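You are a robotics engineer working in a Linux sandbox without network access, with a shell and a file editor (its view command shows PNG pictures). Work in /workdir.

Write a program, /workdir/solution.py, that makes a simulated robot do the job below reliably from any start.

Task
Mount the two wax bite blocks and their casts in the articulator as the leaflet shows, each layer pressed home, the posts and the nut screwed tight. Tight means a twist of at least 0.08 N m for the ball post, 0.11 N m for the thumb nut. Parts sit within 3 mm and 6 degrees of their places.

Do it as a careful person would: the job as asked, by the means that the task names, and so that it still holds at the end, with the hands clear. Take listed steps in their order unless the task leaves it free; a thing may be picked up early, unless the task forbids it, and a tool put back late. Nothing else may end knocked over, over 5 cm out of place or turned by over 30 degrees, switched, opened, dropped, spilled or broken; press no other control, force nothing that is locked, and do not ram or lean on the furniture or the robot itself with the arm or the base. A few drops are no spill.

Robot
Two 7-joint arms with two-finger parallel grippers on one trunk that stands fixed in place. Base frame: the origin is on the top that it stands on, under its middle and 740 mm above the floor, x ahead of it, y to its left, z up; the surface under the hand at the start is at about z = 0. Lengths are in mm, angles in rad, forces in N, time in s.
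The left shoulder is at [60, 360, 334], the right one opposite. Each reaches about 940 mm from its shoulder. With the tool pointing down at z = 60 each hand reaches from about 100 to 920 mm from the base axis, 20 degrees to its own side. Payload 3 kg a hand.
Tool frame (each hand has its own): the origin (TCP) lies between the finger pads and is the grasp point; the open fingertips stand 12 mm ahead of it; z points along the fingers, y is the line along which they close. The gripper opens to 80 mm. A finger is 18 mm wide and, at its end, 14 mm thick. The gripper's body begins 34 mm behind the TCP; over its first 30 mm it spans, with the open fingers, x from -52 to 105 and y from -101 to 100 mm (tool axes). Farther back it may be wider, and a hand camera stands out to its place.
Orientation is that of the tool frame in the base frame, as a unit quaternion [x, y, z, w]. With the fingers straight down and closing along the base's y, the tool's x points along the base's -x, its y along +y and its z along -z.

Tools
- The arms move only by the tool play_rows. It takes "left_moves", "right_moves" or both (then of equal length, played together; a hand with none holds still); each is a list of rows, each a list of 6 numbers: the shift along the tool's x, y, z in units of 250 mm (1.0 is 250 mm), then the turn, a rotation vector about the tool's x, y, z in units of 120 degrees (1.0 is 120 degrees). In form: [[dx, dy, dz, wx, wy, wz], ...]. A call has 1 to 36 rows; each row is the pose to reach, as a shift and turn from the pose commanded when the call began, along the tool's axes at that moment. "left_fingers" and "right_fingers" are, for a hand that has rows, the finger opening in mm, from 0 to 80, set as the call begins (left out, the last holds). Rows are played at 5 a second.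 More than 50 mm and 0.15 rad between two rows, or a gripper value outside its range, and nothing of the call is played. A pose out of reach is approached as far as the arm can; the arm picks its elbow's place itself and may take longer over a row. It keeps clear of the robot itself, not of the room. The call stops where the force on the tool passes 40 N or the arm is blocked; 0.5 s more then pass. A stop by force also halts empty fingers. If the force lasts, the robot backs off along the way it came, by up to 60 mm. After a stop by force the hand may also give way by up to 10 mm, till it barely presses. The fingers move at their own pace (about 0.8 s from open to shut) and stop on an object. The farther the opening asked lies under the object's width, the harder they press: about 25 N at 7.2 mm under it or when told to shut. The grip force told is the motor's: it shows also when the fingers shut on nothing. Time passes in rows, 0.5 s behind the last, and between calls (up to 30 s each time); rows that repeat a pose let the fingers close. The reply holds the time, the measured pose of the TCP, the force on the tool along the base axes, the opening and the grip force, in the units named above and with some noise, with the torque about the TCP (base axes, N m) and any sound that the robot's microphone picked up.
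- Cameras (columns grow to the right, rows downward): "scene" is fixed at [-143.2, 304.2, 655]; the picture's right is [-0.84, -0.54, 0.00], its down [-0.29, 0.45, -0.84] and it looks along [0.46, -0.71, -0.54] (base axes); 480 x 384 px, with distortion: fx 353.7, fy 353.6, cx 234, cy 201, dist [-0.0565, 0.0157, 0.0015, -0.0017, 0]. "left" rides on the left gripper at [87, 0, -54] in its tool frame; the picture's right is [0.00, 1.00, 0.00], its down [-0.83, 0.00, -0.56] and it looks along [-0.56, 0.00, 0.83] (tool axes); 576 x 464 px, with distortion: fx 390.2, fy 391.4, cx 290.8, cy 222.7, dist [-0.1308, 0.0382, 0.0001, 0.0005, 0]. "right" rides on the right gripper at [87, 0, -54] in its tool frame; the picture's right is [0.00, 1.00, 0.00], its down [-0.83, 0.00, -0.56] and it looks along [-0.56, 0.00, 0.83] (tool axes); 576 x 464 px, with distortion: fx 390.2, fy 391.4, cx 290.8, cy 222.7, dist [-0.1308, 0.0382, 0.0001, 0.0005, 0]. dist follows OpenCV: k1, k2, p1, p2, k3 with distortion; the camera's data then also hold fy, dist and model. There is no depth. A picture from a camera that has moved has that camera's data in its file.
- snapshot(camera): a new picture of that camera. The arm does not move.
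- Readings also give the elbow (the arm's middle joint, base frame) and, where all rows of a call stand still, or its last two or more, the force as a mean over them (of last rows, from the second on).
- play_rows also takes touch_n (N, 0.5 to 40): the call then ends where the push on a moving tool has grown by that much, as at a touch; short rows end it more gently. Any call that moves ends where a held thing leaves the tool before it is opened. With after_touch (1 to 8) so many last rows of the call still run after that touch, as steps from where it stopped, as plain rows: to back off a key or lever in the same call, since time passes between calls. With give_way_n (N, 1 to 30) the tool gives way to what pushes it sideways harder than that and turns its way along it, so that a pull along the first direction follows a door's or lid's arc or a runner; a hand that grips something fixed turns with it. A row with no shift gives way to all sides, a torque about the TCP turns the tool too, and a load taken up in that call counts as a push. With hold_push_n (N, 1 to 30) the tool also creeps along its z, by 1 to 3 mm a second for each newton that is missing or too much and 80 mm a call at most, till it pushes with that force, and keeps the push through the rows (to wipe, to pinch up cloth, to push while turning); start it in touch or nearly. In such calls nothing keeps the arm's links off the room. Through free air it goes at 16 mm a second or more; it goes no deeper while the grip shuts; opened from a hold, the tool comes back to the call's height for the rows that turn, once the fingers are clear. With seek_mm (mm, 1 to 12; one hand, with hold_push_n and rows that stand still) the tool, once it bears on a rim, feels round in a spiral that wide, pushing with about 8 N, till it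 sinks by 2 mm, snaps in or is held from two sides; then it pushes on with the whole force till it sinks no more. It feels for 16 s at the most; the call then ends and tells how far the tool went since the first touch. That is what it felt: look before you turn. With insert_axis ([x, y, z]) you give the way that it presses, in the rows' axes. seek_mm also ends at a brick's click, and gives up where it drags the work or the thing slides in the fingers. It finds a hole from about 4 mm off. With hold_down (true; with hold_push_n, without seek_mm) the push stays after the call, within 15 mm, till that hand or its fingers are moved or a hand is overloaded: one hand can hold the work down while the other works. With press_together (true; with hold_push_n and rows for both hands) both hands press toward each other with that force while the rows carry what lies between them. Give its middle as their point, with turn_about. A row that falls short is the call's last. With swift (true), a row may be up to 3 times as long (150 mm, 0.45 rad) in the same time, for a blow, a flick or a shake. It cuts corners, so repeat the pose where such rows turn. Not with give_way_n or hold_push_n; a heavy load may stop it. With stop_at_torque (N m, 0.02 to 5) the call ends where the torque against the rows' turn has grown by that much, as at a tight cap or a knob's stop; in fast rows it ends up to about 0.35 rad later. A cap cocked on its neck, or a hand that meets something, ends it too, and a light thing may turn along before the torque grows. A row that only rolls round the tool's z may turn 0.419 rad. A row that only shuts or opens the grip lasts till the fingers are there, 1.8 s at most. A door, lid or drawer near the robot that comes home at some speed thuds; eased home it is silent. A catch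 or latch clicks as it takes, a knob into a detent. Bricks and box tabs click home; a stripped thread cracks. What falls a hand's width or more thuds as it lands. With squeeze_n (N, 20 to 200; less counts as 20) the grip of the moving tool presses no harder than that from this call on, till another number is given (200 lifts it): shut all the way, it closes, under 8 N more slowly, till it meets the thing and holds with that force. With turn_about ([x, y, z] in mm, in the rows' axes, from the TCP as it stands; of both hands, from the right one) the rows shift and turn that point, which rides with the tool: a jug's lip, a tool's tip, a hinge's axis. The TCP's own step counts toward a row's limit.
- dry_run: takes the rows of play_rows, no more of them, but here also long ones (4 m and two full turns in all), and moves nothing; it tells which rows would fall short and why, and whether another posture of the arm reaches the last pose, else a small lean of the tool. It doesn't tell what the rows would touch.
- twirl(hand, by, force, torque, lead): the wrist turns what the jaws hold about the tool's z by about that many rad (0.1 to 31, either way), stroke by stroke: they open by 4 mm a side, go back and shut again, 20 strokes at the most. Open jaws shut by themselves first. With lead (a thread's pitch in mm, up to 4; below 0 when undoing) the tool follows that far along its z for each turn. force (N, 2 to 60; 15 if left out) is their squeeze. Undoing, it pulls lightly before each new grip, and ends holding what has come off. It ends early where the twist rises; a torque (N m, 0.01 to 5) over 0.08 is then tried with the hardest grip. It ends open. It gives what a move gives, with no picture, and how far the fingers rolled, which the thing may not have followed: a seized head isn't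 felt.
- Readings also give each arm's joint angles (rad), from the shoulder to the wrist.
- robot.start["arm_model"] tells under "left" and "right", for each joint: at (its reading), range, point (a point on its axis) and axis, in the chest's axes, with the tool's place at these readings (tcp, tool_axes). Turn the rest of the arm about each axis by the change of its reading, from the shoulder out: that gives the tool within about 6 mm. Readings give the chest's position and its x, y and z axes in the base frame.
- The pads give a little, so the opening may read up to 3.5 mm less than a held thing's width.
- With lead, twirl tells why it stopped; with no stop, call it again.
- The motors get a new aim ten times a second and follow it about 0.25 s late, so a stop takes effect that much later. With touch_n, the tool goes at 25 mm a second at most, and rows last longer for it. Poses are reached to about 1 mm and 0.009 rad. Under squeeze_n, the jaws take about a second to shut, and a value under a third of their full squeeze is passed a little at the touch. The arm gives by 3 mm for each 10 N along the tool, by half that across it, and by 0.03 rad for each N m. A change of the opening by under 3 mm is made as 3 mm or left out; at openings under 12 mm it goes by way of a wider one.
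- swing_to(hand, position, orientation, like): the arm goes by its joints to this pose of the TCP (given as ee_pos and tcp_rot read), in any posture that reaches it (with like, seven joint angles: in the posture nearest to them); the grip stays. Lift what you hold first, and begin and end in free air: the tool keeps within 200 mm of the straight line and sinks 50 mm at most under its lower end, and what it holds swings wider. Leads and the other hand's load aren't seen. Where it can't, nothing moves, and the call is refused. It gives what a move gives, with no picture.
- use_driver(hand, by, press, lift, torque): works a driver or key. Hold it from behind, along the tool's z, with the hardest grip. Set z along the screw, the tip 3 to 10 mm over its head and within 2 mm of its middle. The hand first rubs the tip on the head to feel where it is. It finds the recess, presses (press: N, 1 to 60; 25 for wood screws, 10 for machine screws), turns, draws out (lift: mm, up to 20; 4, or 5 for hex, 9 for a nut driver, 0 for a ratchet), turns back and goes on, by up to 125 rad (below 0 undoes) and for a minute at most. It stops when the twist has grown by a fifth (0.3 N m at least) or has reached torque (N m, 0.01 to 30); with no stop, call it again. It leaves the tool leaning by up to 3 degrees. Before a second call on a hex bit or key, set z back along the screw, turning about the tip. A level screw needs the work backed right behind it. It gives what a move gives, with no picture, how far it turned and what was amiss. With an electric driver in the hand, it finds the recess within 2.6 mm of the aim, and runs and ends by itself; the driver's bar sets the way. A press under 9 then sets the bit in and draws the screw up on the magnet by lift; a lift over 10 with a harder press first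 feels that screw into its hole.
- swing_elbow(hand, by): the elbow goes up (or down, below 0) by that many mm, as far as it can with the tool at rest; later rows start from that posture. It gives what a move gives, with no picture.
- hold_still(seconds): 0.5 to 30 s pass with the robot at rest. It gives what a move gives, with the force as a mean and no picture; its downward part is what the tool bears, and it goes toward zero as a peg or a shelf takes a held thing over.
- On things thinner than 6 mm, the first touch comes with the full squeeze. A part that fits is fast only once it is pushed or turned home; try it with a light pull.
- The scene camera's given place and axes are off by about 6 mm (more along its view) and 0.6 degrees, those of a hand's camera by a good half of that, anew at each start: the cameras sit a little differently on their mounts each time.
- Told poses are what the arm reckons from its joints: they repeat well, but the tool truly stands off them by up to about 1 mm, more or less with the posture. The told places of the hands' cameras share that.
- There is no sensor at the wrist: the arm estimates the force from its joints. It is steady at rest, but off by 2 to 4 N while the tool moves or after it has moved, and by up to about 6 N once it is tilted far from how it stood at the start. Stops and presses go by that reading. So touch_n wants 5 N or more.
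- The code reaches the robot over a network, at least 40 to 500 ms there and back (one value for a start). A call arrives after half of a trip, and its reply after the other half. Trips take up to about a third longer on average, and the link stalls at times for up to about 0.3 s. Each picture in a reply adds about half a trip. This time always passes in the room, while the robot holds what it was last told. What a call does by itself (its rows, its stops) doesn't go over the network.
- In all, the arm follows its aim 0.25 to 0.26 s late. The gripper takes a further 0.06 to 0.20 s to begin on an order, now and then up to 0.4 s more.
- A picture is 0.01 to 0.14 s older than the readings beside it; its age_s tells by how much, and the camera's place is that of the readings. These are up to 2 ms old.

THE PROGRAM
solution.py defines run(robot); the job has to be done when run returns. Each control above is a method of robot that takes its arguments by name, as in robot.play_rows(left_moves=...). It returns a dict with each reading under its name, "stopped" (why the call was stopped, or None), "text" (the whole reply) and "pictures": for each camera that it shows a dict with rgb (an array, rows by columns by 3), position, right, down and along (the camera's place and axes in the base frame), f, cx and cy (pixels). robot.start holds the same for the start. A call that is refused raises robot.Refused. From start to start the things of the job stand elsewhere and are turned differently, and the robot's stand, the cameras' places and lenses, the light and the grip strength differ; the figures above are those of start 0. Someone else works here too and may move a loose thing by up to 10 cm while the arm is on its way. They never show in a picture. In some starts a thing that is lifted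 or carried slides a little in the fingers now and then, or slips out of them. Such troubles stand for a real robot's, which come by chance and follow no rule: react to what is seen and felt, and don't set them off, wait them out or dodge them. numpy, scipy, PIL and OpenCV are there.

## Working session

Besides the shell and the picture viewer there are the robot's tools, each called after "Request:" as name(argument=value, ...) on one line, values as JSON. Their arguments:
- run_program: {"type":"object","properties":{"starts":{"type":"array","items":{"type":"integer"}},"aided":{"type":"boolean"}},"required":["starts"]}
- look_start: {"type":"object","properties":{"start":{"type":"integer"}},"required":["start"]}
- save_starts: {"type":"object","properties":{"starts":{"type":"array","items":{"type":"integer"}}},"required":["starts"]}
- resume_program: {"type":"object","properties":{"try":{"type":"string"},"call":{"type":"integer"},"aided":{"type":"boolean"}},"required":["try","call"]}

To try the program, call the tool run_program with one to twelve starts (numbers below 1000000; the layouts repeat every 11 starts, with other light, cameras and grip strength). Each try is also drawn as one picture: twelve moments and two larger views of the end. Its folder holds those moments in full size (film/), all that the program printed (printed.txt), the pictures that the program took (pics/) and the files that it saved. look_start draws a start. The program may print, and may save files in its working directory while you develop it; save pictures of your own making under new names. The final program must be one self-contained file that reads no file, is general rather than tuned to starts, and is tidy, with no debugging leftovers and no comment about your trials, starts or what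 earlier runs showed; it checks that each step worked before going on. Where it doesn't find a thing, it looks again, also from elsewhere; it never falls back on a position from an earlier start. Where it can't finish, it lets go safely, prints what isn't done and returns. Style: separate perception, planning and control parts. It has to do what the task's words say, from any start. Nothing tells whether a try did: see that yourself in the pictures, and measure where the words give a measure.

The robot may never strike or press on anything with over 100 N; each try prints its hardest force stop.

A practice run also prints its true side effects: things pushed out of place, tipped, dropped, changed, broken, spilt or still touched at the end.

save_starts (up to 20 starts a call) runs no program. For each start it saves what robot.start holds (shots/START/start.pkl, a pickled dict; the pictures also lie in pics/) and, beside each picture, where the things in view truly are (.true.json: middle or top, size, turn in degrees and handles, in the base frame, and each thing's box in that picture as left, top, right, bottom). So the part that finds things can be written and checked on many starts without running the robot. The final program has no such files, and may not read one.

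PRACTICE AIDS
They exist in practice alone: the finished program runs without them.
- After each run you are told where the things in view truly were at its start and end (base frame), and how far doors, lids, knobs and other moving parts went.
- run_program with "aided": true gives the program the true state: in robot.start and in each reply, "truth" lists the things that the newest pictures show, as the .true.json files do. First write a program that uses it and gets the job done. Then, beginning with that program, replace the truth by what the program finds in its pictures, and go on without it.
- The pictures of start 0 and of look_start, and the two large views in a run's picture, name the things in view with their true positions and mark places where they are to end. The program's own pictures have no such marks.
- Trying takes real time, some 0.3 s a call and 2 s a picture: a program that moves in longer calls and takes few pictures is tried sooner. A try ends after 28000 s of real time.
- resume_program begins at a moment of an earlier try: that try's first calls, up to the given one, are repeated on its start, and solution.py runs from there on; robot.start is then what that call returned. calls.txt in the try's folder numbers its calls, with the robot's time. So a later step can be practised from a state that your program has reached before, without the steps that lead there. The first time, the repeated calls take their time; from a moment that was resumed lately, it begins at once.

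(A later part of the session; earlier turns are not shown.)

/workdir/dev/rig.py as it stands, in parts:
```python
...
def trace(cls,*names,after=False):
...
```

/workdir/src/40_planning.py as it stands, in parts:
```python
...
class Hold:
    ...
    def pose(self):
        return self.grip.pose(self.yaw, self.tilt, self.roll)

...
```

```bash
cd /workdir; cut -c1-260 runs/032_start22/trace.txt | head -90
```

```text
[10 14s]      fit camera_correction s=0.70 n=790 d=[ 0.2 -0.3  0.1 -0.2 -0.2 -0.2]
[16 21s]      fit camera_correction s=0.64 n=899 d=[-0.1  0.2 -0.1  0.2  0.  -0. ]
[16 21s] survey ()
[29 37s] towards_room . -> <top arm 2.5 r w32 y90 t0 r-7 > r w32 y90 t0 r-7 @[ 440.  -250.     0.  -134.9    0. ]>
[29 37s] take top arm r w32 y90 t0 r-7
[33 57s]      fit locate s=0.97 n=548 d=[ 1.4  0.7 -0.3  0.1  0.1  0. ]
[36 64s]    grasp w=31.8 f=30.1
[37 67s] set_down [ 440.  -250.     0.  -134.9    0. ] r w32 y90 t0 r-7
[42 75s]      fit measure_held s=0.91 n=485 d=[ 0.5 -0.6 -0.3 -0.2 -0.2  0.1]
[48 84s]    press over floor 6.3:0(0) 5.1:0(1) 3.8:1(0) 3.8:5(0) 3.7:8(2)
[51 90s] towards_room . -> <articulator base 3.9 r w71 y90 t33 r0 > r w71 y90 t33 r0 @[ 406.1 -473.8    0.5  -96.1    0. ]>
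[51 90s] take articulator base r w71 y90 t33 r0
[57 99s]      fit locate s=0.95 n=317 d=[-0.3  1.5 -0.6  0.   0.  -0. ]
[60 106s]    grasp w=70.0 f=29.5
[64 118s]      fit locate s=0.95 n=331 d=[-3.2 -0.9 -1.5  0.  -0.   5.2]
[64 118s] towards_room . -> <articulator base inf - > - @None>
[64 118s] ===== white-topped plate
[64 118s] towards_mounting white-topped plate . -> <white-topped plate 8.4 r w70 y90 t47 r-7 > r w70 y90 t47 r-7 @[ 403.6 -470.4   13.   -90.8    0.5]>
[64 118s] take white-topped plate r w70 y90 t47 r-7
[69 138s]      fit locate s=0.90 n=381 d=[-0.3  0.8 -0.7 -0.   0.   0.2]
[70 141s]    ! stopped in row 12 (right hand): the force on the tool changed by as much as was asked; the commanded pose now lies on the row's line, as far along as the tool got
[70 141s] SETBACK the hand touched something on its way down to the white-topped plate
[70 141s] come_clear
[71 144s] survey ()
[85 161s] ===== white-topped plate
[85 161s] towards_mounting white-topped plate . -> <white-topped plate 9.5 r w72 y120 t47 r7 > r w72 y120 t47 r7 @[ 402.1 -471.    13.5  -90.7    0. ]>
[85 161s] take white-topped plate r w72 y120 t47 r7
[89 192s]      fit locate s=0.86 n=372 d=[-0.3  0.7 -0.4 -0.  -0.1  0.5]
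[90 195s]    ! stopped in row 12 (right hand): the force on the tool changed by as much as was asked; the commanded pose now lies on the row's line, as far along as the tool got
[90 195s] SETBACK the hand touched something on its way down to the white-topped plate
[90 195s] come_clear
[91 198s] survey ()
[106 218s] ===== white-topped plate
[106 218s] towards_mounting white-topped plate . -> <incisal table 4.3 l w32 y220 t-7 r0 > l w32 y220 t-7 r0 @[ 350. -250.    0.    0.    0.]>
[106 218s] take incisal table l w32 y220 t-7 r0
[111 255s]      fit locate s=0.71 n=169 d=[ 3.1  1.1  0.4  0.   0.  -0. ]
[114 262s]    grasp w=30.4 f=30.1
[115 265s] set_down [ 350. -250.    0.    0.    0.] l w32 y220 t-7 r0
[118 266s]      fit measure_held s=0.79 n=193 d=[ 1.7 -0.1 -0.5  0.2  0.1  0.3]
[125 277s]    press over floor 7.2:-0(0) 6.2:-0(1) 5.2:-0(1) 5.0:2(1) 5.0:4(1) 4.7:6(1)
[128 283s] towards_mounting white-topped plate . -> <horseshoe cast 11.1 l w70 y270 t0 r0 > l w70 y270 t0 r0 @[ 330.  -380.     0.  -135.6    0. ]>
[128 283s] take horseshoe cast l w70 y270 t0 r0
[132 301s]      fit locate s=0.58 n=722 d=[-1.3  2.7  0.  -0.  -0.   0.4]
[135 308s]    grasp w=70.2 f=29.9
[136 311s] set_down [ 330.  -380.     0.  -135.6    0. ] l w70 y270 t0 r0
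[139 313s]      fit measure_held s=0.47 n=901 d=[ 0.1  0.8 -0.6  0.1 -0.5  0.4]
[145 323s]    press over floor 6.4:0(1) 5.0:0(0) 4.6:2(1) 4.5:3(2) 4.4:6(1)
[148 328s] towards_mounting white-topped plate . -> <white-topped plate 7.9 r w68 y145 t47 r7 > r w68 y145 t47 r7 @[ 402.3 -471.    13.6  -90.7    0. ]>
[148 328s] take white-topped plate r w68 y145 t47 r7
[152 351s]    ! dry right hand would fall short: row 1 (row 1: the arm would meet the robot's body; short by 66.0 mm and 0.0 rad; no clear posture reaches the last pose from here; it does with the tool turned by [0.209, 0.017, -0.157] rad about the base axes)
[152 351s] SETBACK the right arm cannot go down there
[152 351s] come_clear
[153 354s] survey ()
[167 372s] ===== white-topped plate
[167 372s] towards_mounting white-topped plate . -> <horseshoe cast 10.4 l w70 y90 t-20 r0 > l w70 y90 t-20 r0 @[ 330.  -380.     0.  -135.9    0. ]>
[167 372s] take horseshoe cast l w70 y90 t-20 r0
[171 408s]      fit locate s=0.54 n=747 d=[-2.6  1.3  0.3  0.1 -0.1 -0.1]
[174 415s]    grasp w=70.6 f=29.8
[175 418s] set_down [ 330.  -380.     0.  -135.9    0. ] l w70 y90 t-20 r0
[177 418s]      fit measure_held s=0.48 n=667 d=[ 0.4 -0.9  0.1 -0.2 -0.3 -0.3]
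[183 427s]    press over floor 6.8:-0(0) 5.6:0(1) 5.1:1(1) 4.8:4(1) 4.7:6(2)
[186 433s] towards_mounting white-topped plate . -> <horseshoe cast 10.9 l w70 y90 t-20 r0 > l w70 y90 t-20 r0 @[ 330.  -380.     0.  -135.6    0. ]>
[186 433s] take horseshoe cast l w70 y90 t-20 r0
[188 433s]      fit locate s=0.54 n=757 d=[-0.4 -0.2  0.4  0.1 -0.1 -0.4]
[191 461s]    grasp w=70.4 f=30.0
[192 464s] set_down [ 330.  -380.     0.  -135.6    0. ] l w70 y90 t-20 r0
[194 464s]      fit measure_held s=0.49 n=659 d=[ 0.1 -1.  -0.5 -0.4 -0.2 -0.3]
[201 475s]    press over floor 7.1:-1(0) 5.9:-1(1) 4.9:0(0) 4.8:2(0) 4.8:3(1) 4.7:6(2)
[204 481s] towards_mounting white-topped plate . -> <horseshoe cast 10.8 l w70 y90 t-20 r0 > l w70 y90 t-20 r0 @[ 330.  -380.     0.  -135.8    0. ]>
[204 481s] take horseshoe cast l w70 y90 t-20 r0
[206 481s]      fit locate s=0.53 n=744 d=[-0.5  0.3  0.5  0.1 -0.1 -0.6]
[209 508s]    grasp w=70.6 f=29.8
[210 512s] set_down [ 330.  -380.     0.  -135.8    0. ] l w70 y90 t-20 r0
[212 512s]      fit measure_held s=0.48 n=658 d=[-0.  -1.3 -0.3 -0.3 -0.3 -0.1]
[218 521s]    press over floor 6.8:0(1) 5.4:1(1) 4.7:2(1) 4.7:4(1) 4.7:6(3)
[221 528s] towards_mounting white-topped plate . -> <horseshoe cast 11.1 l w70 y90 t-20 r0 > l w70 y90 t-20 r0 @[ 330.  -380.     0.  -135.8    0. ]>
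[221 528s] take horseshoe cast l w70 y90 t-20 r0
[223 528s]      fit locate s=0.55 n=762 d=[-0.7  0.2  0.4  0.1 -0.1 -0.5]
[226 556s]    grasp w=70.4 f=29.6
[227 559s] set_down [ 330.  -380.     0.  -135.8    0. ] l w70 y90 t-20 r0
[229 559s]      fit measure_held s=0.49 n=663 d=[ 0.2 -0.6 -0.3 -0.2 -0.1 -0.4]
[235 569s]    press over floor 7.5:0(1) 6.3:2(1) 4.9:2(1) 4.5:4(2) 4.5:7(1)
[238 574s] towards_mounting white-topped plate . -> <horseshoe cast 10.8 l w70 y90 t-20 r0 > l w70 y90 t-20 r0 @[ 330.  -380.     0.  -135.9    0. ]>
[238 574s] take horseshoe cast l w70 y90 t-20 r0
[240 574s]      fit locate s=0.52 n=764 d=[-0.4  0.3  0.5  0.1 -0.1 -0.3]
[243 603s]    grasp w=70.2 f=29.1
[244 606s] set_down [ 330.  -380.     0.  -135.9    0. ] l w70 y90 t-20 r0
[246 606s]      fit measure_held s=0.48 n=653 d=[ 0.1 -0.6  0.  -0.3 -0.2 -0.4]
[252 615s]    press over floor 6.4:0(0) 5.1:0(1) 4.7:2(1) 4.6:4(1) 4.6:5(1)
[255 621s] SETBACK there is no room to take the white-topped plate and put it on
```

```bash
cd /workdir; cut -c1-240 runs/032_start24/trace.txt | head -110
```

```text
[10 15s]      fit camera_correction s=0.67 n=871 d=[-0.3 -0.   0.  -0.   0.1 -0. ]
[16 24s]      fit camera_correction s=0.70 n=822 d=[ 0.1 -0.2  0.1 -0.1  0.   0.2]
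[16 24s] survey ()
[29 42s] towards_room . -> <articulator base inf - > - @None>
[29 42s] ===== white-topped plate
[29 42s] towards_mounting white-topped plate . -> <white-topped plate 0.0 l w58 y0 t0 r0 > l w58 y0 t0 r0 @[ 263.1 -171.    13.6  -89.4    0. ]>
[29 42s] take white-topped plate l w58 y0 t0 r0
[34 70s]      fit locate s=0.77 n=404 d=[ 0.8  0.6  0.2  0.  -0.  -0.1]
[37 77s]    grasp w=57.6 f=31.3
[38 80s]    ! stopped in row 12 (left hand): the held thing left the tool; the commanded pose is now the measured one
[38 80s] SETBACK the white-topped plate was held back as it was lifted
[38 80s] come_clear
[39 82s] set_down [150.6 -40.7  -0.4 -82.7   0. ] l w58 y0 t0 r0
[40 83s] SETBACK the white-topped plate slipped out of the fingers
[42 88s] survey ()
[56 107s] ===== white-topped plate
[56 107s] towards_mounting white-topped plate . -> <white-topped plate 0.1 l w58 y0 t0 r0 > l w58 y0 t0 r0 @[ 263.1 -171.    13.9  -89.4    0. ]>
[56 107s] take white-topped plate l w58 y0 t0 r0
[61 135s]      fit locate s=0.77 n=404 d=[ 0.4  0.4  0.3  0.1  0.  -0.3]
[64 142s]    grasp w=57.6 f=31.5
[67 147s] put_on l w58 y0 t0 r0
[69 149s]      fit measure_held s=0.62 n=441 d=[-0.5 -0.2 -0.3  0.4  0.5 -0.1]
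[69 149s]      fit locate_articulator s=0.69 n=572 d=[ 0.1 -0.1 -1.1  0.   0.1 -0. ]
[83 169s]    ! heard: snap
[83 169s]    press over floor 7.7:-1(2) 6.5:0(2) 5.5:1(3) 4.7:0(3) 4.6:2(3) 4.4:4(3) 4.4:7(2) 4.3:9(1) 4.2:14(3) 4.1:16(4) 3.1:17(3)
[84 171s] lower [ 263.  -170.9   28.7   65.4  179.7] -> 0.12
[87 176s]      fit locate_articulator s=0.75 n=671 d=[-0. -0.  0.  0.  0.  0.]
[87 176s]      fit locate s=0.74 n=404 d=[-0.2 -0.6 -0.2  0.3 -0.1 -0. ]
[87 176s] off_seat . white-topped plate -> [ 0.2 -0.1 -0.1 -0.   0.3]
[87 176s] TRUE whip 0,-0,-0 y0
[87 176s] ===== horseshoe cast
[87 176s] towards_mounting horseshoe cast . -> <horseshoe cast 0.0 l w70 y270 t0 r0 > l w70 y270 t0 r0 @[ 263.  -171.1   32.8  -89.4    0.1]>
[87 176s] take horseshoe cast l w70 y270 t0 r0
[91 184s]      fit locate s=0.54 n=766 d=[ 0.7  0.4  0.5 -0.  -0.  -0.1]
[94 191s]    grasp w=70.1 f=31.1
[97 196s] put_on l w70 y270 t0 r0
[99 200s]      fit measure_held s=0.44 n=943 d=[ 1.  -0.7 -0.5  0.2 -0.4 -0.3]
[99 200s]      fit locate_articulator s=0.70 n=836 d=[-0.2 -0.  -0.2  0.  -0.1 -0. ]
[114 220s]    ! heard: snap
[114 220s]    press over floor 7.9:-1(1) 6.9:-0(2) 5.8:1(2) 5.0:4(2) 4.9:5(2) 4.8:7(2) 4.9:8(1) 4.6:11(1) 4.1:13(2) 4.0:14(3) 4.0:17(4) 3.6:17(3)
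[115 222s] lower [ 268.2 -170.4   49.5  167.1  179.2] -> 0.57
[118 227s]      fit locate_articulator s=0.95 n=568 d=[-0.1 -0.4 -0.2 -0.1  0.  -0. ]
[118 227s]      fit locate s=0.55 n=773 d=[-0.1 -1.  -0.3 -0.4 -0.1  0.5]
[118 227s] off_seat . horseshoe cast -> [ 0.2 -0.1  0.5  0.4  0.5]
[118 227s] TRUE whip 0,0,0 y0 | horc -0,-1,0 y1
[118 227s] ===== horseshoe bite block
[118 227s] towards_mounting horseshoe bite block . -> <horseshoe bite block 0.0 l w10 y75 t0 r0 > l w10 y75 t0 r0 @[ 254.8 -170.9   53.4  -89.4    0. ]>
[118 227s] take horseshoe bite block l w10 y75 t0 r0
[122 237s]      fit locate s=0.58 n=733 d=[ 0.5 -0.8  0.8 -0.  -0.  -0.3]
[125 244s]    grasp w=10.1 f=30.8
[128 249s] put_on l w10 y75 t0 r0
[130 252s]      fit measure_held s=0.61 n=693 d=[-0.4 -0.4 -0.3 -0.5 -0.7 -2. ]
[130 252s]      fit locate_articulator s=0.66 n=922 d=[-0.4  0.5  0.4  0.1 -0.  -0.1]
[139 264s]    ! heard: snap
[139 264s]    press over floor 8.0:-1(3) 7.1:-0(2) 5.5:1(4) 4.6:-0(5) 4.0:2(4) 3.3:2(5)
[140 266s] lower [ 266.9 -190.    76.1   51.8  179.3] -> 0.32
[143 270s]      fit locate_articulator s=0.70 n=902 d=[-0.2 -0.4  0.2  0.   0.1 -0.1]
[143 270s]      fit locate s=0.63 n=721 d=[-0.8 -0.7  0.1 -1.  -0.9 -0. ]
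[143 270s] off_seat . horseshoe bite block -> [-0.1  0.4  0.2 -0.1  1.1]
[143 270s] TRUE whip 0,0,0 y0 | horc -0,-0,0 y1 | horb 0,-0,0 y0
[143 270s] ===== palate bite block
[143 270s] towards_mounting palate bite block . -> <keyed cast 1.8 l w58 y0 t10 r0 > l w58 y0 t10 r0 @[160.  -50.    0.  -73.9   0. ]>
[143 270s] take keyed cast l w58 y0 t10 r0
[148 283s]      fit locate s=0.86 n=349 d=[-0.2 -0.4 -0.8  0.   0.  -0.3]
[151 290s]    grasp w=58.3 f=31.1
[152 294s] set_down [160.  -50.    0.  -73.9   0. ] l w58 y0 t10 r0
[157 301s]      fit measure_held s=0.81 n=415 d=[-0.6  0.3 -0.6 -0.1 -0.1  0.2]
[165 314s]    press over floor 7.1:-0(1) 5.8:-1(2) 4.6:-1(1) 3.7:2(0) 3.7:2(0) 3.7:4(0) 3.8:11(4)
[168 321s] towards_mounting palate bite block . -> <palate bite block 2.9 l w62 y270 t-26 r0 > l w62 y270 t-26 r0 @[ 254.7 -170.4   74.   -89.6    0.2]>
[168 321s] take palate bite block l w62 y270 t-26 r0
[170 327s]    ! refused swing_to: it found no way there; nothing moved
[177 340s]    ! dry left hand would fall short: row 1 (row 1: the arm would meet the robot's body; short by 73.0 mm and 0.0 rad; another posture of the arm reaches the last pose)
[177 340s] SETBACK the left arm cannot go down there
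[177 340s] come_clear
[178 343s] survey (white-topped plate, horseshoe cast, horseshoe bite block)
[193 365s] ===== palate bite block
[193 365s] towards_mounting palate bite block . -> <palate bite block inf - > - @None>
[193 365s] SETBACK there is no room to take the palate bite block and put it on
[193 365s] come_clear
[193 365s] survey (white-topped plate, horseshoe cast, horseshoe bite block)
[207 399s] ===== palate bite block
[207 399s] towards_mounting palate bite block . -> <palate bite block inf - > - @None>
[207 399s] SETBACK there is no room to take the palate bite block and put it on
[207 399s] come_clear
[207 399s] survey (white-topped plate, horseshoe cast, horseshoe bite block)
[221 436s] ===== palate bite block
[221 436s] towards_mounting palate bite block . -> <palate bite block inf - > - @None>
[221 436s] SETBACK there is no room to take the palate bite block and put it on
[221 436s] come_clear
[221 436s] survey (white-topped plate, horseshoe cast, horseshoe bite block)
[235 472s] ===== palate bite block
[235 472s] towards_mounting palate bite block . -> <palate bite block inf - > - @None>
[235 472s] SETBACK there is no room to take the palate bite block and put it on
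[235 472s] come_clear
[235 472s] survey (white-topped plate, horseshoe cast, horseshoe bite block)
[249 509s] ===== palate bite block
[249 509s] towards_mounting palate bite block . -> <palate bite block inf - > - @None>
[249 509s] SETBACK there is no room to take the palate bite block and put it on
[249 509s] come_clear
```

```bash
cd /workdir; cat > /tmp/t.sh <<'E'
#!/bin/bash
# compact trace: t.sh RUN from-pattern lines
grep -v "fit locate_articulator s=0.[5-9]\| take \|put_on\|come_clear\|grasp w" /workdir/runs/$1/trace.txt | sed -n "/$2/,\$p" | sed 's/; the commanded pose.*//; s/towards_mounting [a-z -]*\. -> //; s/  */ /g' | cut -c1-${4:-210} | head -${3:-60}
E
chmod +x /tmp/t.sh; /tmp/t.sh 032_start23 "===== palate" 150
```

```text
[120 195s] ===== palate bite block
[120 195s] <palate bite block 2.8 l w62 y270 t-14 r0 > l w62 y270 t-14 r0 @[ 250.4 -170.8 73.5 -92.8 0. ]>
[126 207s] fit locate s=0.08 n=419 d=[-0.2 0.5 -0.3 -0. 0. -2.3]
[126 207s] SETBACK the palate bite block is not where it was
[127 210s] survey (white-topped plate, horseshoe cast, horseshoe bite block)
[141 228s] ===== palate bite block
[141 228s] <palate bite block 1.0 l w51 y0 t-14 r0 > l w51 y0 t-14 r0 @[ 252.1 -169.2 73.7 -93.3 0. ]>
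[146 247s] fit locate s=0.58 n=403 d=[ 3.5 0.6 0.1 -0. 0. 1.4]
[155 262s] fit measure_held s=0.55 n=602 d=[ 2.8 1.1 -2.4 0.6 -0.2 0.1]
[162 271s] ! heard: snap, pop
[162 271s] press over floor 8.1:0(2) 7.3:1(1) 6.3:3(1) 5.6:4(2)
[163 272s] ! heard: snap
[163 272s] lower [ 251.8 -174.2 90.4 -89.1 166. ] -> 2.60
[166 276s] fit locate s=0.59 n=423 d=[ 2.1 -0.4 -0.6 -0.8 0.4 -0.1]
[166 276s] off_seat . palate bite block -> [-0.1 -0.3 2.1 0. 1.1]
[166 276s] push_home palate bite block
[166 276s] push palate bite block . -> l w0 y270 t0 r0
[170 283s] fit locate s=0.66 n=374 d=[-0.3 -0.4 -0.2 0.9 -0.9 0.1]
[170 283s] off_seat . palate bite block -> [ 0.1 0.2 1.9 -0.2 0.4]
[187 305s] press over floor 15.3:-0(0) 13.1:-0(1) 11.9:-1(1) 10.9:0(1) 10.8:4(0) 10.8:6(2) 10.7:11(4) 10.7:12(2) 10.6:16(3) 10.6:18(2) 10.5:21(0) 10.4:23(1) 10.3:24(1) 10.3:27(2) 10.2:30(1) 10.2:33(2)
[189 308s] fit locate s=0.64 n=417 d=[-0.6 -0.6 -0.1 -0.5 -0.5 0.5]
[189 308s] off_seat . palate bite block -> [ 0.4 -0.1 1.8 0.6 1. ]
[189 308s] TRUE whip -0,-0,-0 y0 | horc -0,-0,-0 y0 | horb 0,-0,-0 y1 | palb 0,-0,-0 y0
[189 308s] ===== keyed cast
[189 308s] <keyed cast 1.2 l w58 y0 t0 r0 > l w58 y0 t0 r0 @[ 258. -170.7 87.3 -93. 0.1]>
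[195 321s] fit locate s=0.88 n=331 d=[ 1.1 -0.2 0.3 0. -0.1 0.9]
[204 336s] fit measure_held s=0.79 n=402 d=[ 1. 0.2 0.2 -0.2 -0.5 -0. ]
[212 346s] ! heard: snap
[212 346s] press over floor 8.1:0(0) 6.9:0(0) 5.8:1(0) 4.8:2(0) 3.9:1(1)
[213 347s] lower [ 258. -172.3 107.2 -67.6 179.8] -> 0.90
[216 351s] fit locate s=0.83 n=332 d=[ 1. -0.1 -0.1 0.2 -0.6 0.1]
[216 351s] off_seat . keyed cast -> [-0.1 -0.1 0.8 0.2 0. ]
[216 351s] TRUE whip -0,-0,-0 y0 | horc -0,-0,-0 y0 | horb 0,-0,-0 y1 | palb 0,-0,-0 y0 | keyc -0,-0,1 y0
[216 351s] ===== blue-topped plate
[216 351s] <blue-topped plate 0.0 l w58 y0 t0 r0 > l w58 y0 t0 r0 @[ 258.6 -171.4 108.1 -92.8 0.4]>
[221 361s] fit locate s=0.93 n=382 d=[ 0.2 -0.2 1.2 0. -0.1 0.6]
[230 377s] fit measure_held s=0.78 n=542 d=[ 1. 0.4 0.3 -0. -0.5 -0.1]
[243 393s] ! heard: snap
[243 393s] press over floor 7.3:-0(0) 5.9:0(2) 5.7:0(1) 5.0:4(1) 4.9:7(4) 4.8:8(3) 4.8:10(2) 4.8:11(1) 4.7:12(1) 3.2:14(3)
[244 395s] lower [ 258.2 -172.7 125. 130.8 179.6] -> 0.21
[247 400s] fit locate s=0.83 n=381 d=[ 1. -0.3 0.2 -0.2 1. -0.2]
[247 400s] off_seat . blue-topped plate -> [-0.5 0. 0.5 -0. 0.4]
[247 400s] TRUE whip -0,-0,-0 y0 | horc -0,-0,-0 y0 | horb 0,-1,-1 y1 | palb 0,-0,-0 y0 | keyc -0,-0,-0 y0 | blup -0,-0,-1 y0
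[247 400s] ===== first ball post
[247 400s] <first ball post 0.4 l w18 y210 t-7 r0 > l w18 y210 t-7 r0 @[ 320. -225.2 13.5 -92.8 0.5]>
[253 412s] fit locate s=0.80 n=144 d=[-1.1 -0.9 1.6 0.3 -0.3 0. ]
[261 429s] fit measure_held s=0.86 n=172 d=[ 2.4 -0.4 -1.2 -0.3 -1.4 2.4]
[273 444s] press over floor 12.0:-0(0) 10.8:-0(0) 9.7:-0(0) 8.4:-1(1) 7.1:-1(1) 6.7:-1(5) 6.4:0(5) 6.0:3(4) 6.0:5(2)
[274 445s] lower [ 318.7 -222.2 104.4 104.6 174.7] -> 2.98
[277 449s] fit locate s=0.81 n=176 d=[-1.4 -1.2 -0.2 -0.3 0.8 -0. ]
[277 449s] off_seat . first ball post -> [ 0.3 0.1 3.2 -2.7 0.6]
[277 449s] tighten first ball post
[277 449s] turning first ball post . -> (l w18 y270 t0 r0, 60)
[282 455s] fit locate s=0.82 n=168 d=[ 0.7 -0. -0.3 -0.4 0.1 0. ]
[282 455s] off_seat . first ball post -> [0.4 0.3 3.3 0.1 0.3]
[321 638s] ! fingers rolled: 0.035 | strokes: 2 | stopped: the twist at the wrist rose to the torque asked for
[324 642s] fit locate s=0.81 n=167 d=[ 0.8 -0.4 -3.2 0. 0.1 -0. ]
[324 642s] off_seat . first ball post -> [0.5 0.2 0.3 0.2 0.2]
[324 642s] TRUE whip -0,-1,-0 y0 | horc -0,-1,-0 y0 | horb -1,-1,-1 y1 | palb -1,-1,-0 y-1 | keyc -0,-1,-0 y0 | blup -0,-1,-1 y0 | posp 0,-0,-0
[324 642s] ===== second ball post
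[324 642s] <second ball post 0.5 l w18 y60 t10 r0 > l w18 y100 t10 r0 @[ 324.3 -124.9 12.5 -93. 0.1]>
[329 652s] fit locate s=0.77 n=123 d=[ 1.1 -1.4 0.6 -0.9 0.1 -0. ]
[339 674s] fit measure_held s=0.68 n=158 d=[ 2.2 0.3 -1.7 0.7 -0.6 -1.3]
[349 687s] press over floor 11.2:-0(0) 10.0:0(1) 9.0:-0(1) 7.2:-1(1) 7.2:0(1) 7.2:3(1) 7.2:8(4)
[350 688s] lower [ 327.7 -124.9 102.6 5.2 169.5] -> 4.17
[353 693s] fit locate s=0.71 n=150 d=[ 0.4 0.7 -0.7 0.3 0.3 -0. ]
[353 693s] off_seat . second ball post -> [ 0.1 -0. 3.3 41.3 0.4]
[353 693s] tighten second ball post
[353 693s] turning second ball post . -> (l w18 y350 t0 r0, 60)
[358 700s] fit locate s=0.76 n=169 d=[ 0.6 -0.6 0.6 -0.2 -0.1 0. ]
[358 700s] off_seat . second ball post -> [ 0.2 0.4 3.6 -0.3 0.2]
[395 874s] ! fingers rolled: 0.733 | strokes: 2 | stopped: the twist at the wrist rose to the torque asked for
[398 879s] fit locate s=0.76 n=168 d=[-1.3 -0.3 -2.2 -0.2 -0.2 -0. ]
[398 879s] off_seat . second ball post -> [-0. 0.6 1.3 -0.5 0.3]
[398 879s] TRUE whip -0,-1,-0 y0 | horc -0,-1,-0 y0 | horb -1,-1,-1 y1 | palb -1,-1,-0 y0 | keyc -0,-1,-0 y0 | blup -0,-1,-1 y0 | posp 0,-0,-0 | posp 0,-1,-0
[398 879s] ===== incisal table
[398 879s] <incisal table 1.4 r w32 y80 t47 r0 > r w32 y210 t47 r0 @[ 190.7 -168.7 12.7 -92.6 0.5]>
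[404 896s] fit locate s=0.79 n=94 d=[-0.2 -0.6 -1.2 -0. -0. -0. ]
[414 917s] fit measure_held s=0.95 n=117 d=[-0.6 -0.4 0. -0.1 -0.6 0.1]
[425 931s] ! heard: snap
[425 931s] press over floor 7.5:-0(1) 6.6:1(2) 5.7:0(2) 4.8:2(4) 4.4:8(3) 4.3:12(2) 4.2:17(2) 3.0:18(1)
[426 932s] lower [ 191. -164.6 31.6 116.7 132.1] -> -0.04
[429 937s] fit locate s=0.99 n=92 d=[-0. -1.9 0.2 0.1 -0.2 0. ]
[429 937s] off_seat . incisal table -> [ 0.1 0.2 0.2 129.3 0.4]
[429 937s] TRUE whip -0,-0,0 y0 | horc -0,-0,0 y0 | horb -1,-1,-1 y1 | palb -1,-1,0 y-1 | keyc -0,-0,-0 y0 | blup -0,-0,-0 y0 | posp 1,-0,0 | posp 1,0,0 | inct 0,-0,0
[429 937s] ===== top arm
[429 937s] <top arm 2.4 l w32 y270 t0 r7 > l w32 y270 t0 r7 @[ 258.4 -170.7 120.1 -92.7 0.7]>
[435 949s] fit locate s=0.92 n=640 d=[-1. -0.8 0.5 -0.2 -0. 0.5]
[445 967s] fit measure_held s=0.82 n=710 d=[ 0.7 1. -0. -0.1 -0. -0.2]
[455 980s] press over floor 7.6:1(1) 6.1:0(1) 5.3:1(1) 3.9:0(1) 3.1:0(1) 1.9:0(1) -0.1:1(1)
[461 987s] ! heard: pop, pop, pop
[461 987s] press over floor 5.8:0(1) 5.7:1(1) 5.5:4(1) 5.3:6(1) 5.3:9(2)
[462 988s] ! heard: snap, snap, snap
[462 988s] lower [ 282.1 -171.6 141.7 -3.7 173. ] -> 2.31
[465 993s] fit locate s=0.89 n=622 d=[ 0.6 -1.1 -3.4 0. 0.4 -0.2]
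[465 993s] off_seat . top arm -> [-0.2 -0.2 -0.3 0.2 0.2]
[465 993s] push_home top arm
[465 993s] push top arm . -> l w0 y0 t0 r0
[469 998s] fit locate s=0.89 n=701 d=[ 0.1 0.7 0.3 0.2 -0.1 -0.1]
[469 998s] off_seat . top arm -> [-0. 0.5 0.3 0. 0.2]
[482 1016s] ! heard: pop
[482 1016s] press over floor 15.4:0(0) 13.9:-0(0) 12.3:0(0) 10.4:-0(0) 10.3:2(0) 10.2:7(2) 10.2:9(3) 10.2:12(2) 10.2:14(2) 10.2:18(1) 10.2:20(2) 10.2:24(1)
[484 1019s] fit locate s=0.87 n=747 d=[-0.1 -0.1 -0.3 0. -0. -0.4]
[484 1019s] off_seat . top arm -> [-0.4 0.2 0.3 -0.4 0.3]
[484 1019s] TRUE whip -0,-0,0 y0 | horc -0,-0,0 y0 | horb -1,-1,-1 y1 | palb -1,-0,0 y-1 | keyc -0,-0,-0 y0 | blup -0,-0,-0 y0 | posp 1,-0,0 | posp 1,0,0 | inct 0,-0,0 | topa -1,-1,-0 y-1
[484 1019s] ===== thumb nut
[484 1019s] <thumb nut 0.0 l w26 y320 t0 r0 > l w26 y230 t0 r0 @[ 258.1 -171.8 135.8 -92.2 0.6]>
[489 1032s] fit locate s=0.96 n=136 d=[-1.2 -0.9 -0. 0. 0. 0. ]
[498 1050s] fit measure_held s=0.98 n=137 d=[ 1.1 0.3 -0.3 -0.1 0.2 -0.6]
[506 1061s] press over floor 11.8:0(0) 10.3:0(1) 10.3:3(1) 10.0:5(1) 10.0:7(1)
[507 1062s] lower [ 257.5 -169.9 151.5 72.4 179.5] -> 6.97
[510 1066s] fit locate s=0.97 n=138 d=[ 0.7 0.9 -0.1 -0.6 0.2 -0. ]
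[510 1066s] off_seat . thumb nut -> [ 1. 0.1 7. -90. 0.5]
[510 1066s] tighten thumb nut
[510 1066s] turning thumb nut . -> (l w26 y100 t0 r0, 90)
[513 1073s] fit locate s=0.96 n=137 d=[ 1. -0.1 1.8 -1. 0.2 -0. ]
[513 1073s] off_seat . thumb nut -> [ 0.6 -0.8 6.5 0.3 1.3]
[564 1354s] ! fingers rolled: 0.384 | strokes: 2 | stopped: the twist at the wrist rose to the torque asked for
[567 1359s] fit locate s=0.92 n=136 d=[ 0.6 0.7 -6. 0.3 0.4 0. ]
[567 1359s] off_seat . thumb nut -> [-0.4 -0.5 0.4 -0.7 1.3]
[567 1359s] TRUE whip -0,-0,0 y0 | horc -0,-0,0 y0 | horb 1,-0,-1 y0 | palb 1,-0,0 y-1 | keyc 1,0,-0 y-1 | blup 1,0,-0 y-1 | posp 1,-0,0 | posp 1,0,0 | inct 0,-0,0 | topa 1,1,-0 y1 | thun 1,0,-0
[567 1359s] ===== incisal pin
[567 1359s] <incisal pin 0.1 l w14 y170 t-7 r0 > l w14 y10 t-7 r0 @[ 191.2 -171.8 26.1 -91.2 0.7]>
[571 1370s] fit locate s=0.89 n=131 d=[-0.5 -1.4 0.1 -0.7 -0.2 -0. ]
[577 1383s] ! refused swing_to: it found no way there; nothing moved
[578 1383s] ! dry left hand would fall short: row 1, 2, 3, 4, 5, 6, 7, 8 (row 1: the arm would meet the other arm; short by 12.0 mm and 0.0 rad; another posture of the arm reaches the last pose)
[578 1383s] SETBACK the left arm cannot get there
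[579 1386s] set_down [ 403.4 -374. 4.7 102. 0. ] l w14 y170 t-7 r0
[582 1387s] fit measure_held s=0.92 n=191 d=[ 3.6 0.2 -2.2 0.2 -1.8 1.5]
[587 1395s] press over floor 5.8:0(1) 5.8:3(0) 5.7:4(0) 5.7:7(1)
[591 1404s] survey (white-topped plate, horseshoe cast, horseshoe bite block, palate bite block, keyed cast, blue-topped plate, first ball post, second ball post, incisal table, top arm, thumb nut)
[606 1422s] ===== incisal pin
[606 1422s] <incisal pin 0.4 l w14 y190 t-14 r0 > l w14 y20 t-14 r0 @[ 191.7 -168.7 26.4 -91.9 1.1]>
[611 1440s] fit locate s=0.89 n=143 d=[ 0.8 -0.8 0.4 -0.1 -0.8 0. ]
[621 1459s] fit measure_held s=0.78 n=210 d=[ 3.9 0.2 -2. -0.1 -1.4 -0.3]
[621 1459s] fit locate s=0.88 n=451 d=[ 0.3 0.3 -0.1 0. -0.1 0.3]
[632 1473s] press over floor 7.8:0(0) 6.8:-0(0) 5.6:-0(0) 4.7:-1(0) 3.1:0(1) 1.9:-1(1) 0.5:0(0) -0.7:0(0)
[633 1481s] ! stopped in row 35 (left hand): the force on the tool changed by as much as was asked
[640 1489s] press over floor 8.7:0(1) 7.5:0(1) 5.9:0(1) 4.7:0(1) 3.8:0(1) 3.8:3(1) 3.8:7(0)
[641 1490s] lower [ 191.6 -175.8 152. -55. 167.1] -> 0.79
[644 1495s] fit locate s=0.86 n=146 d=[ 1.3 1.4 -1. 0.5 -2.2 0. ]
[644 1495s] off_seat . incisal pin -> [ -1.5 -1.5 -0.8 -169.3 3.9]
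[644 1495s] TRUE whip -0,-0,0 y0 | horc -0,-0,0 y0 | horb 1,-0,-1 y0 | palb 1,-0,0 y-1 | keyc 1,0,-0 y-1 t1 | blup 1,0,-0 y-1 t1 | posp 1,-0,0 | posp 1,0,0 | inct 0,-0,0 | topa 2,1,-0 y1 t1 | thun 1,0,-0 t1 | i
```

```bash
cd /workdir; /tmp/t.sh 032_start27 "===== second" 100
```

```text
[261 531s] ===== second ball post
[261 531s] <second ball post 0.5 l w18 y60 t10 r0 > l w18 y100 t10 r0 @[369.5 -97.2 11.9 -88.7 0.6]>
[266 545s] fit locate s=0.73 n=127 d=[ 2.4 -1. 0.6 -0.6 -0. 0. ]
[276 568s] fit measure_held s=0.59 n=167 d=[ 2.8 -0.5 -1.9 -0.7 -0.6 0.5]
[286 582s] press over floor 12.1:-0(0) 10.5:-0(1) 9.5:-1(1) 8.3:-1(2) 8.2:2(2) 8.2:5(2) 8.2:6(1)
[287 583s] lower [373.2 -95.3 103.3 21.2 168.7] -> 5.23
[290 588s] fit locate s=0.57 n=158 d=[-0.1 1.5 -2. 0.1 0.4 -0. ]
[290 588s] off_seat . second ball post -> [-0.2 -0.6 3.4 39.2 0.6]
[290 588s] tighten second ball post
[290 588s] turning second ball post . -> (l w18 y350 t0 r0, 60)
[295 595s] fit locate s=0.68 n=180 d=[-0.4 -0.6 1.1 0.1 0.4 0. ]
[295 595s] off_seat . second ball post -> [-0.3 0.1 4.3 -0.2 0.5]
[332 773s] ! fingers rolled: 0.908 | strokes: 2 | stopped: the twist at the wrist rose to the torque asked for
[335 778s] fit locate s=0.76 n=182 d=[-1.8 0.6 -3. 0. 0.1 0. ]
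[335 778s] off_seat . second ball post -> [-0.6 0.4 1.7 -0.2 0.6]
[335 778s] TRUE whip 0,-0,-0 y0 | horc 0,-0,-0 y0 | horb -0,-0,-1 y-1 | palb -1,-0,-0 y0 | keyc -1,1,-0 y0 | blup -1,1,-1 y0 | posp 0,0,-0 | posp 0,-0,-0
[335 778s] ===== incisal table
[335 778s] <incisal table 2.7 l w32a y130 t-20 r0 > l w32a y90 t-20 r0 @[ 240.5 -147.2 13. -89. 0.7]>
[341 796s] fit locate s=0.82 n=182 d=[ 0.3 0.9 0.2 0. -0. -0. ]
[351 825s] fit measure_held s=0.72 n=192 d=[ 1.8 0.3 -0.6 -0.1 0.1 -0.2]
[364 841s] ! heard: snap
[364 841s] press over floor 7.9:0(1) 6.7:0(0) 5.8:-0(0) 5.0:-0(1) 4.8:2(1) 4.7:5(1) 4.6:7(1) 4.6:10(1) 4.2:15(4) 3.0:16(3)
[365 843s] lower [ 237.4 -146.9 31.3 -3.5 159.4] -> -0.05
[368 848s] fit locate s=0.75 n=179 d=[-1.1 0.6 -0.1 -0.6 0.1 -0. ]
[368 848s] off_seat . incisal table -> [ 0. -0.7 0.8 -40. 0.4]
[368 848s] TRUE whip 0,-0,-0 y0 | horc 0,-0,-0 y0 | horb -0,-0,-1 y-1 | palb -1,-0,-0 y0 | keyc -1,1,-0 y0 | blup -1,1,-1 y0 | posp 0,0,-0 | posp 0,-0,-0 | inct -0,-0,-0
[368 848s] ===== top arm
[368 848s] <top arm 3.4 r w32 y90 t-7 r-7 > r w32 y90 t-7 r-7 @[ 309.1 -145.2 119.2 -89.1 0.4]>
[375 862s] fit locate s=0.97 n=560 d=[-0.7 -0.1 -0.7 0.1 0. 0.1]
[385 882s] fit measure_held s=0.91 n=528 d=[-0.4 -1.1 -0. 0. -0.1 0.4]
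[396 896s] press over floor 7.4:0(1) 6.8:0(1) 5.3:1(1) 3.9:0(1) 3.2:1(1) 1.5:0(0) 0.0:1(1) -0.7:1(1)
[400 901s] ! heard: pop
[400 901s] press over floor 6.4:3(1) 6.3:4(1) 6.2:7(1)
[401 903s] lower [ 331.5 -144.4 141.6 -94.7 170. ] -> 3.22
[404 907s] fit locate s=0.89 n=538 d=[ 1.5 0.8 -3.5 0.3 0.2 1. ]
[404 907s] off_seat . top arm -> [0.9 0.4 0.2 0.5 0.4]
[404 907s] push_home top arm
[404 907s] push top arm . -> l w0 y0 t0 r0
[409 915s] fit locate s=0.85 n=745 d=[-0.9 -0.1 0.1 -0.1 -0.1 -0.1]
[409 915s] off_seat . top arm -> [0.9 0.3 0.4 0.4 0.6]
[426 939s] press over floor 14.5:0(1) 13.7:-0(1) 12.3:-1(0) 10.9:-2(1) 10.6:2(2) 10.6:5(4) 10.6:6(2) 10.6:10(3) 10.6:12(2) 10.5:16(3) 10.5:17(1) 10.5:20(1) 10.5:22(2) 10.5:26(1) 10.5:28(1) 10.5:31(2)
[428 942s] fit locate s=0.87 n=781 d=[-1.1 -0.1 0.3 0.1 0. -0.3]
[428 942s] off_seat . top arm -> [-0.4 -0.3 0.7 0.1 1.1]
[428 942s] TRUE whip 0,-0,-0 y0 | horc 0,-0,-0 y0 | horb -0,-0,-1 y-1 | palb -1,-0,-0 y-1 | keyc -1,1,-0 y0 | blup -1,1,-1 y-1 | posp 0,0,-0 | posp 0,-0,-0 | inct -0,-0,-0 | topa -1,1,-1 y0
[428 942s] ===== thumb nut
[428 942s] <thumb nut 0.0 l w26 y270 t0 r0 > l w26 y120 t0 r0 @[ 309.6 -145.4 136.1 -89.2 1.1]>
[433 954s] fit locate s=0.96 n=148 d=[ 0.2 0.4 -0. 0. 0. -0. ]
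[442 973s] fit measure_held s=0.88 n=173 d=[ 0.4 -0.2 -0.2 0.1 0.6 1.5]
[450 984s] press over floor 12.2:1(1) 9.6:-1(2) 9.5:1(2) 9.5:4(2) 9.6:6(2)
[451 985s] lower [ 310.1 -144.5 152.7 153.2 178.4] -> 6.61
[454 990s] fit locate s=0.94 n=148 d=[ 0.4 -0.2 -0. 0.9 -0.2 -0. ]
[454 990s] off_seat . thumb nut -> [ -0.1 -0.1 6.7 -151.7 2.9]
[454 990s] tighten thumb nut
[454 990s] turning thumb nut . -> (l w26 y120 t0 r0, 90)
[456 990s] fit locate s=0.94 n=148 d=[-0.3 0. 1.1 -0.8 -0.1 -0. ]
[456 990s] off_seat . thumb nut -> [-0.1 -0.2 6.9 0. 7. ]
[507 1277s] ! fingers rolled: 0.75 | strokes: 2 | stopped: the twist at the wrist rose to the torque asked for
[509 1280s] fit locate s=0.90 n=148 d=[-1.3 -0.8 -6.9 -2.1 0.2 -0. ]
[509 1280s] off_seat . thumb nut -> [-0.9 -0.1 0.6 1. 17.1]
[509 1280s] TRUE whip 0,-0,-0 y0 | horc 0,-0,-0 y0 | horb -2,-0,-1 y-6 | palb -2,-0,-0 y-6 | keyc -2,0,-0 y-5 | blup -2,0,-1 y-6 | posp 0,0,-0 | posp 0,-0,-0 | inct -0,-0,-0 | topa -1,1,-1 y-1 | thun -2,0,-1
[509 1280s] ===== incisal pin
[509 1280s] <incisal pin 0.1 l w14 y180 t-7 r0 > l w14 y200 t-7 r0 @[ 239.8 -145.3 26.4 -90.1 8.5]>
[513 1293s] fit locate s=0.87 n=138 d=[ 2.4 0.3 -0.1 0.3 -1. 0. ]
[522 1311s] fit measure_held s=0.77 n=211 d=[ 2.3 -0.1 -2.3 -0.2 -0.1 -0.3]
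[522 1311s] fit locate s=0.48 n=367 d=[-0.1 1. 0. 0. 0. -0.7]
[525 1317s] ! heard: pop, pop | stopped in row 3 (left hand): the force on the tool changed by as much as was asked
[526 1318s] ! heard: snap, snap
[526 1318s] press over floor 8.7:3(0)
[527 1319s] ! heard: snap | stopped in row 3 (left hand): the force on the tool changed by as much as was asked
[535 1329s] press over floor 8.0:0(1) 7.0:1(1) 5.8:1(2) 4.8:2(0) 3.7:1(0) 2.5:2(0) 1.5:2(0) -0.1:2(1)
[536 1337s] ! stopped in row 35 (left hand): the force on the tool changed by as much as was asked
[539 1341s] press over floor 7.9:0(0) 7.6:3(3) 7.3:5(3)
[540 1342s] lower [ 228.7 -140.4 145.9 74.3 154. ] -> 4.29
[541 1343s] ! heard: pop
[543 1346s] fit locate_articulator s=0.27 n=1491 d=[-2.6 -2.5 0.6 0. -0. -0.4]
[543 1346s] SETBACK the articulator is not where it was
[544 1350s] survey (white-topped plate, horseshoe cast, horseshoe bite block, palate bite block, keyed cast, blue-topped plate, first ball post, second ball post, incisal table, top arm, thumb nut)
[559 1373s] SETBACK not found: the articulator base
[573 1395s] ===== incisal pin
[573 1395s] TRUE whip 0,-0,-0 y0 | horc 0,-0,-0 y0 | horb -1,-0,-1 y-3 | palb -1,-0,-0 y-4 | keyc 0,1,-0 y-4 | blup 0,-0,-1 y-5 | posp 0,0,-0 | posp 0,-0,-0 | inct -0,-0,-0 | topa 1,0,-1 y0 | thun 0,-0,-1 | inc
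```

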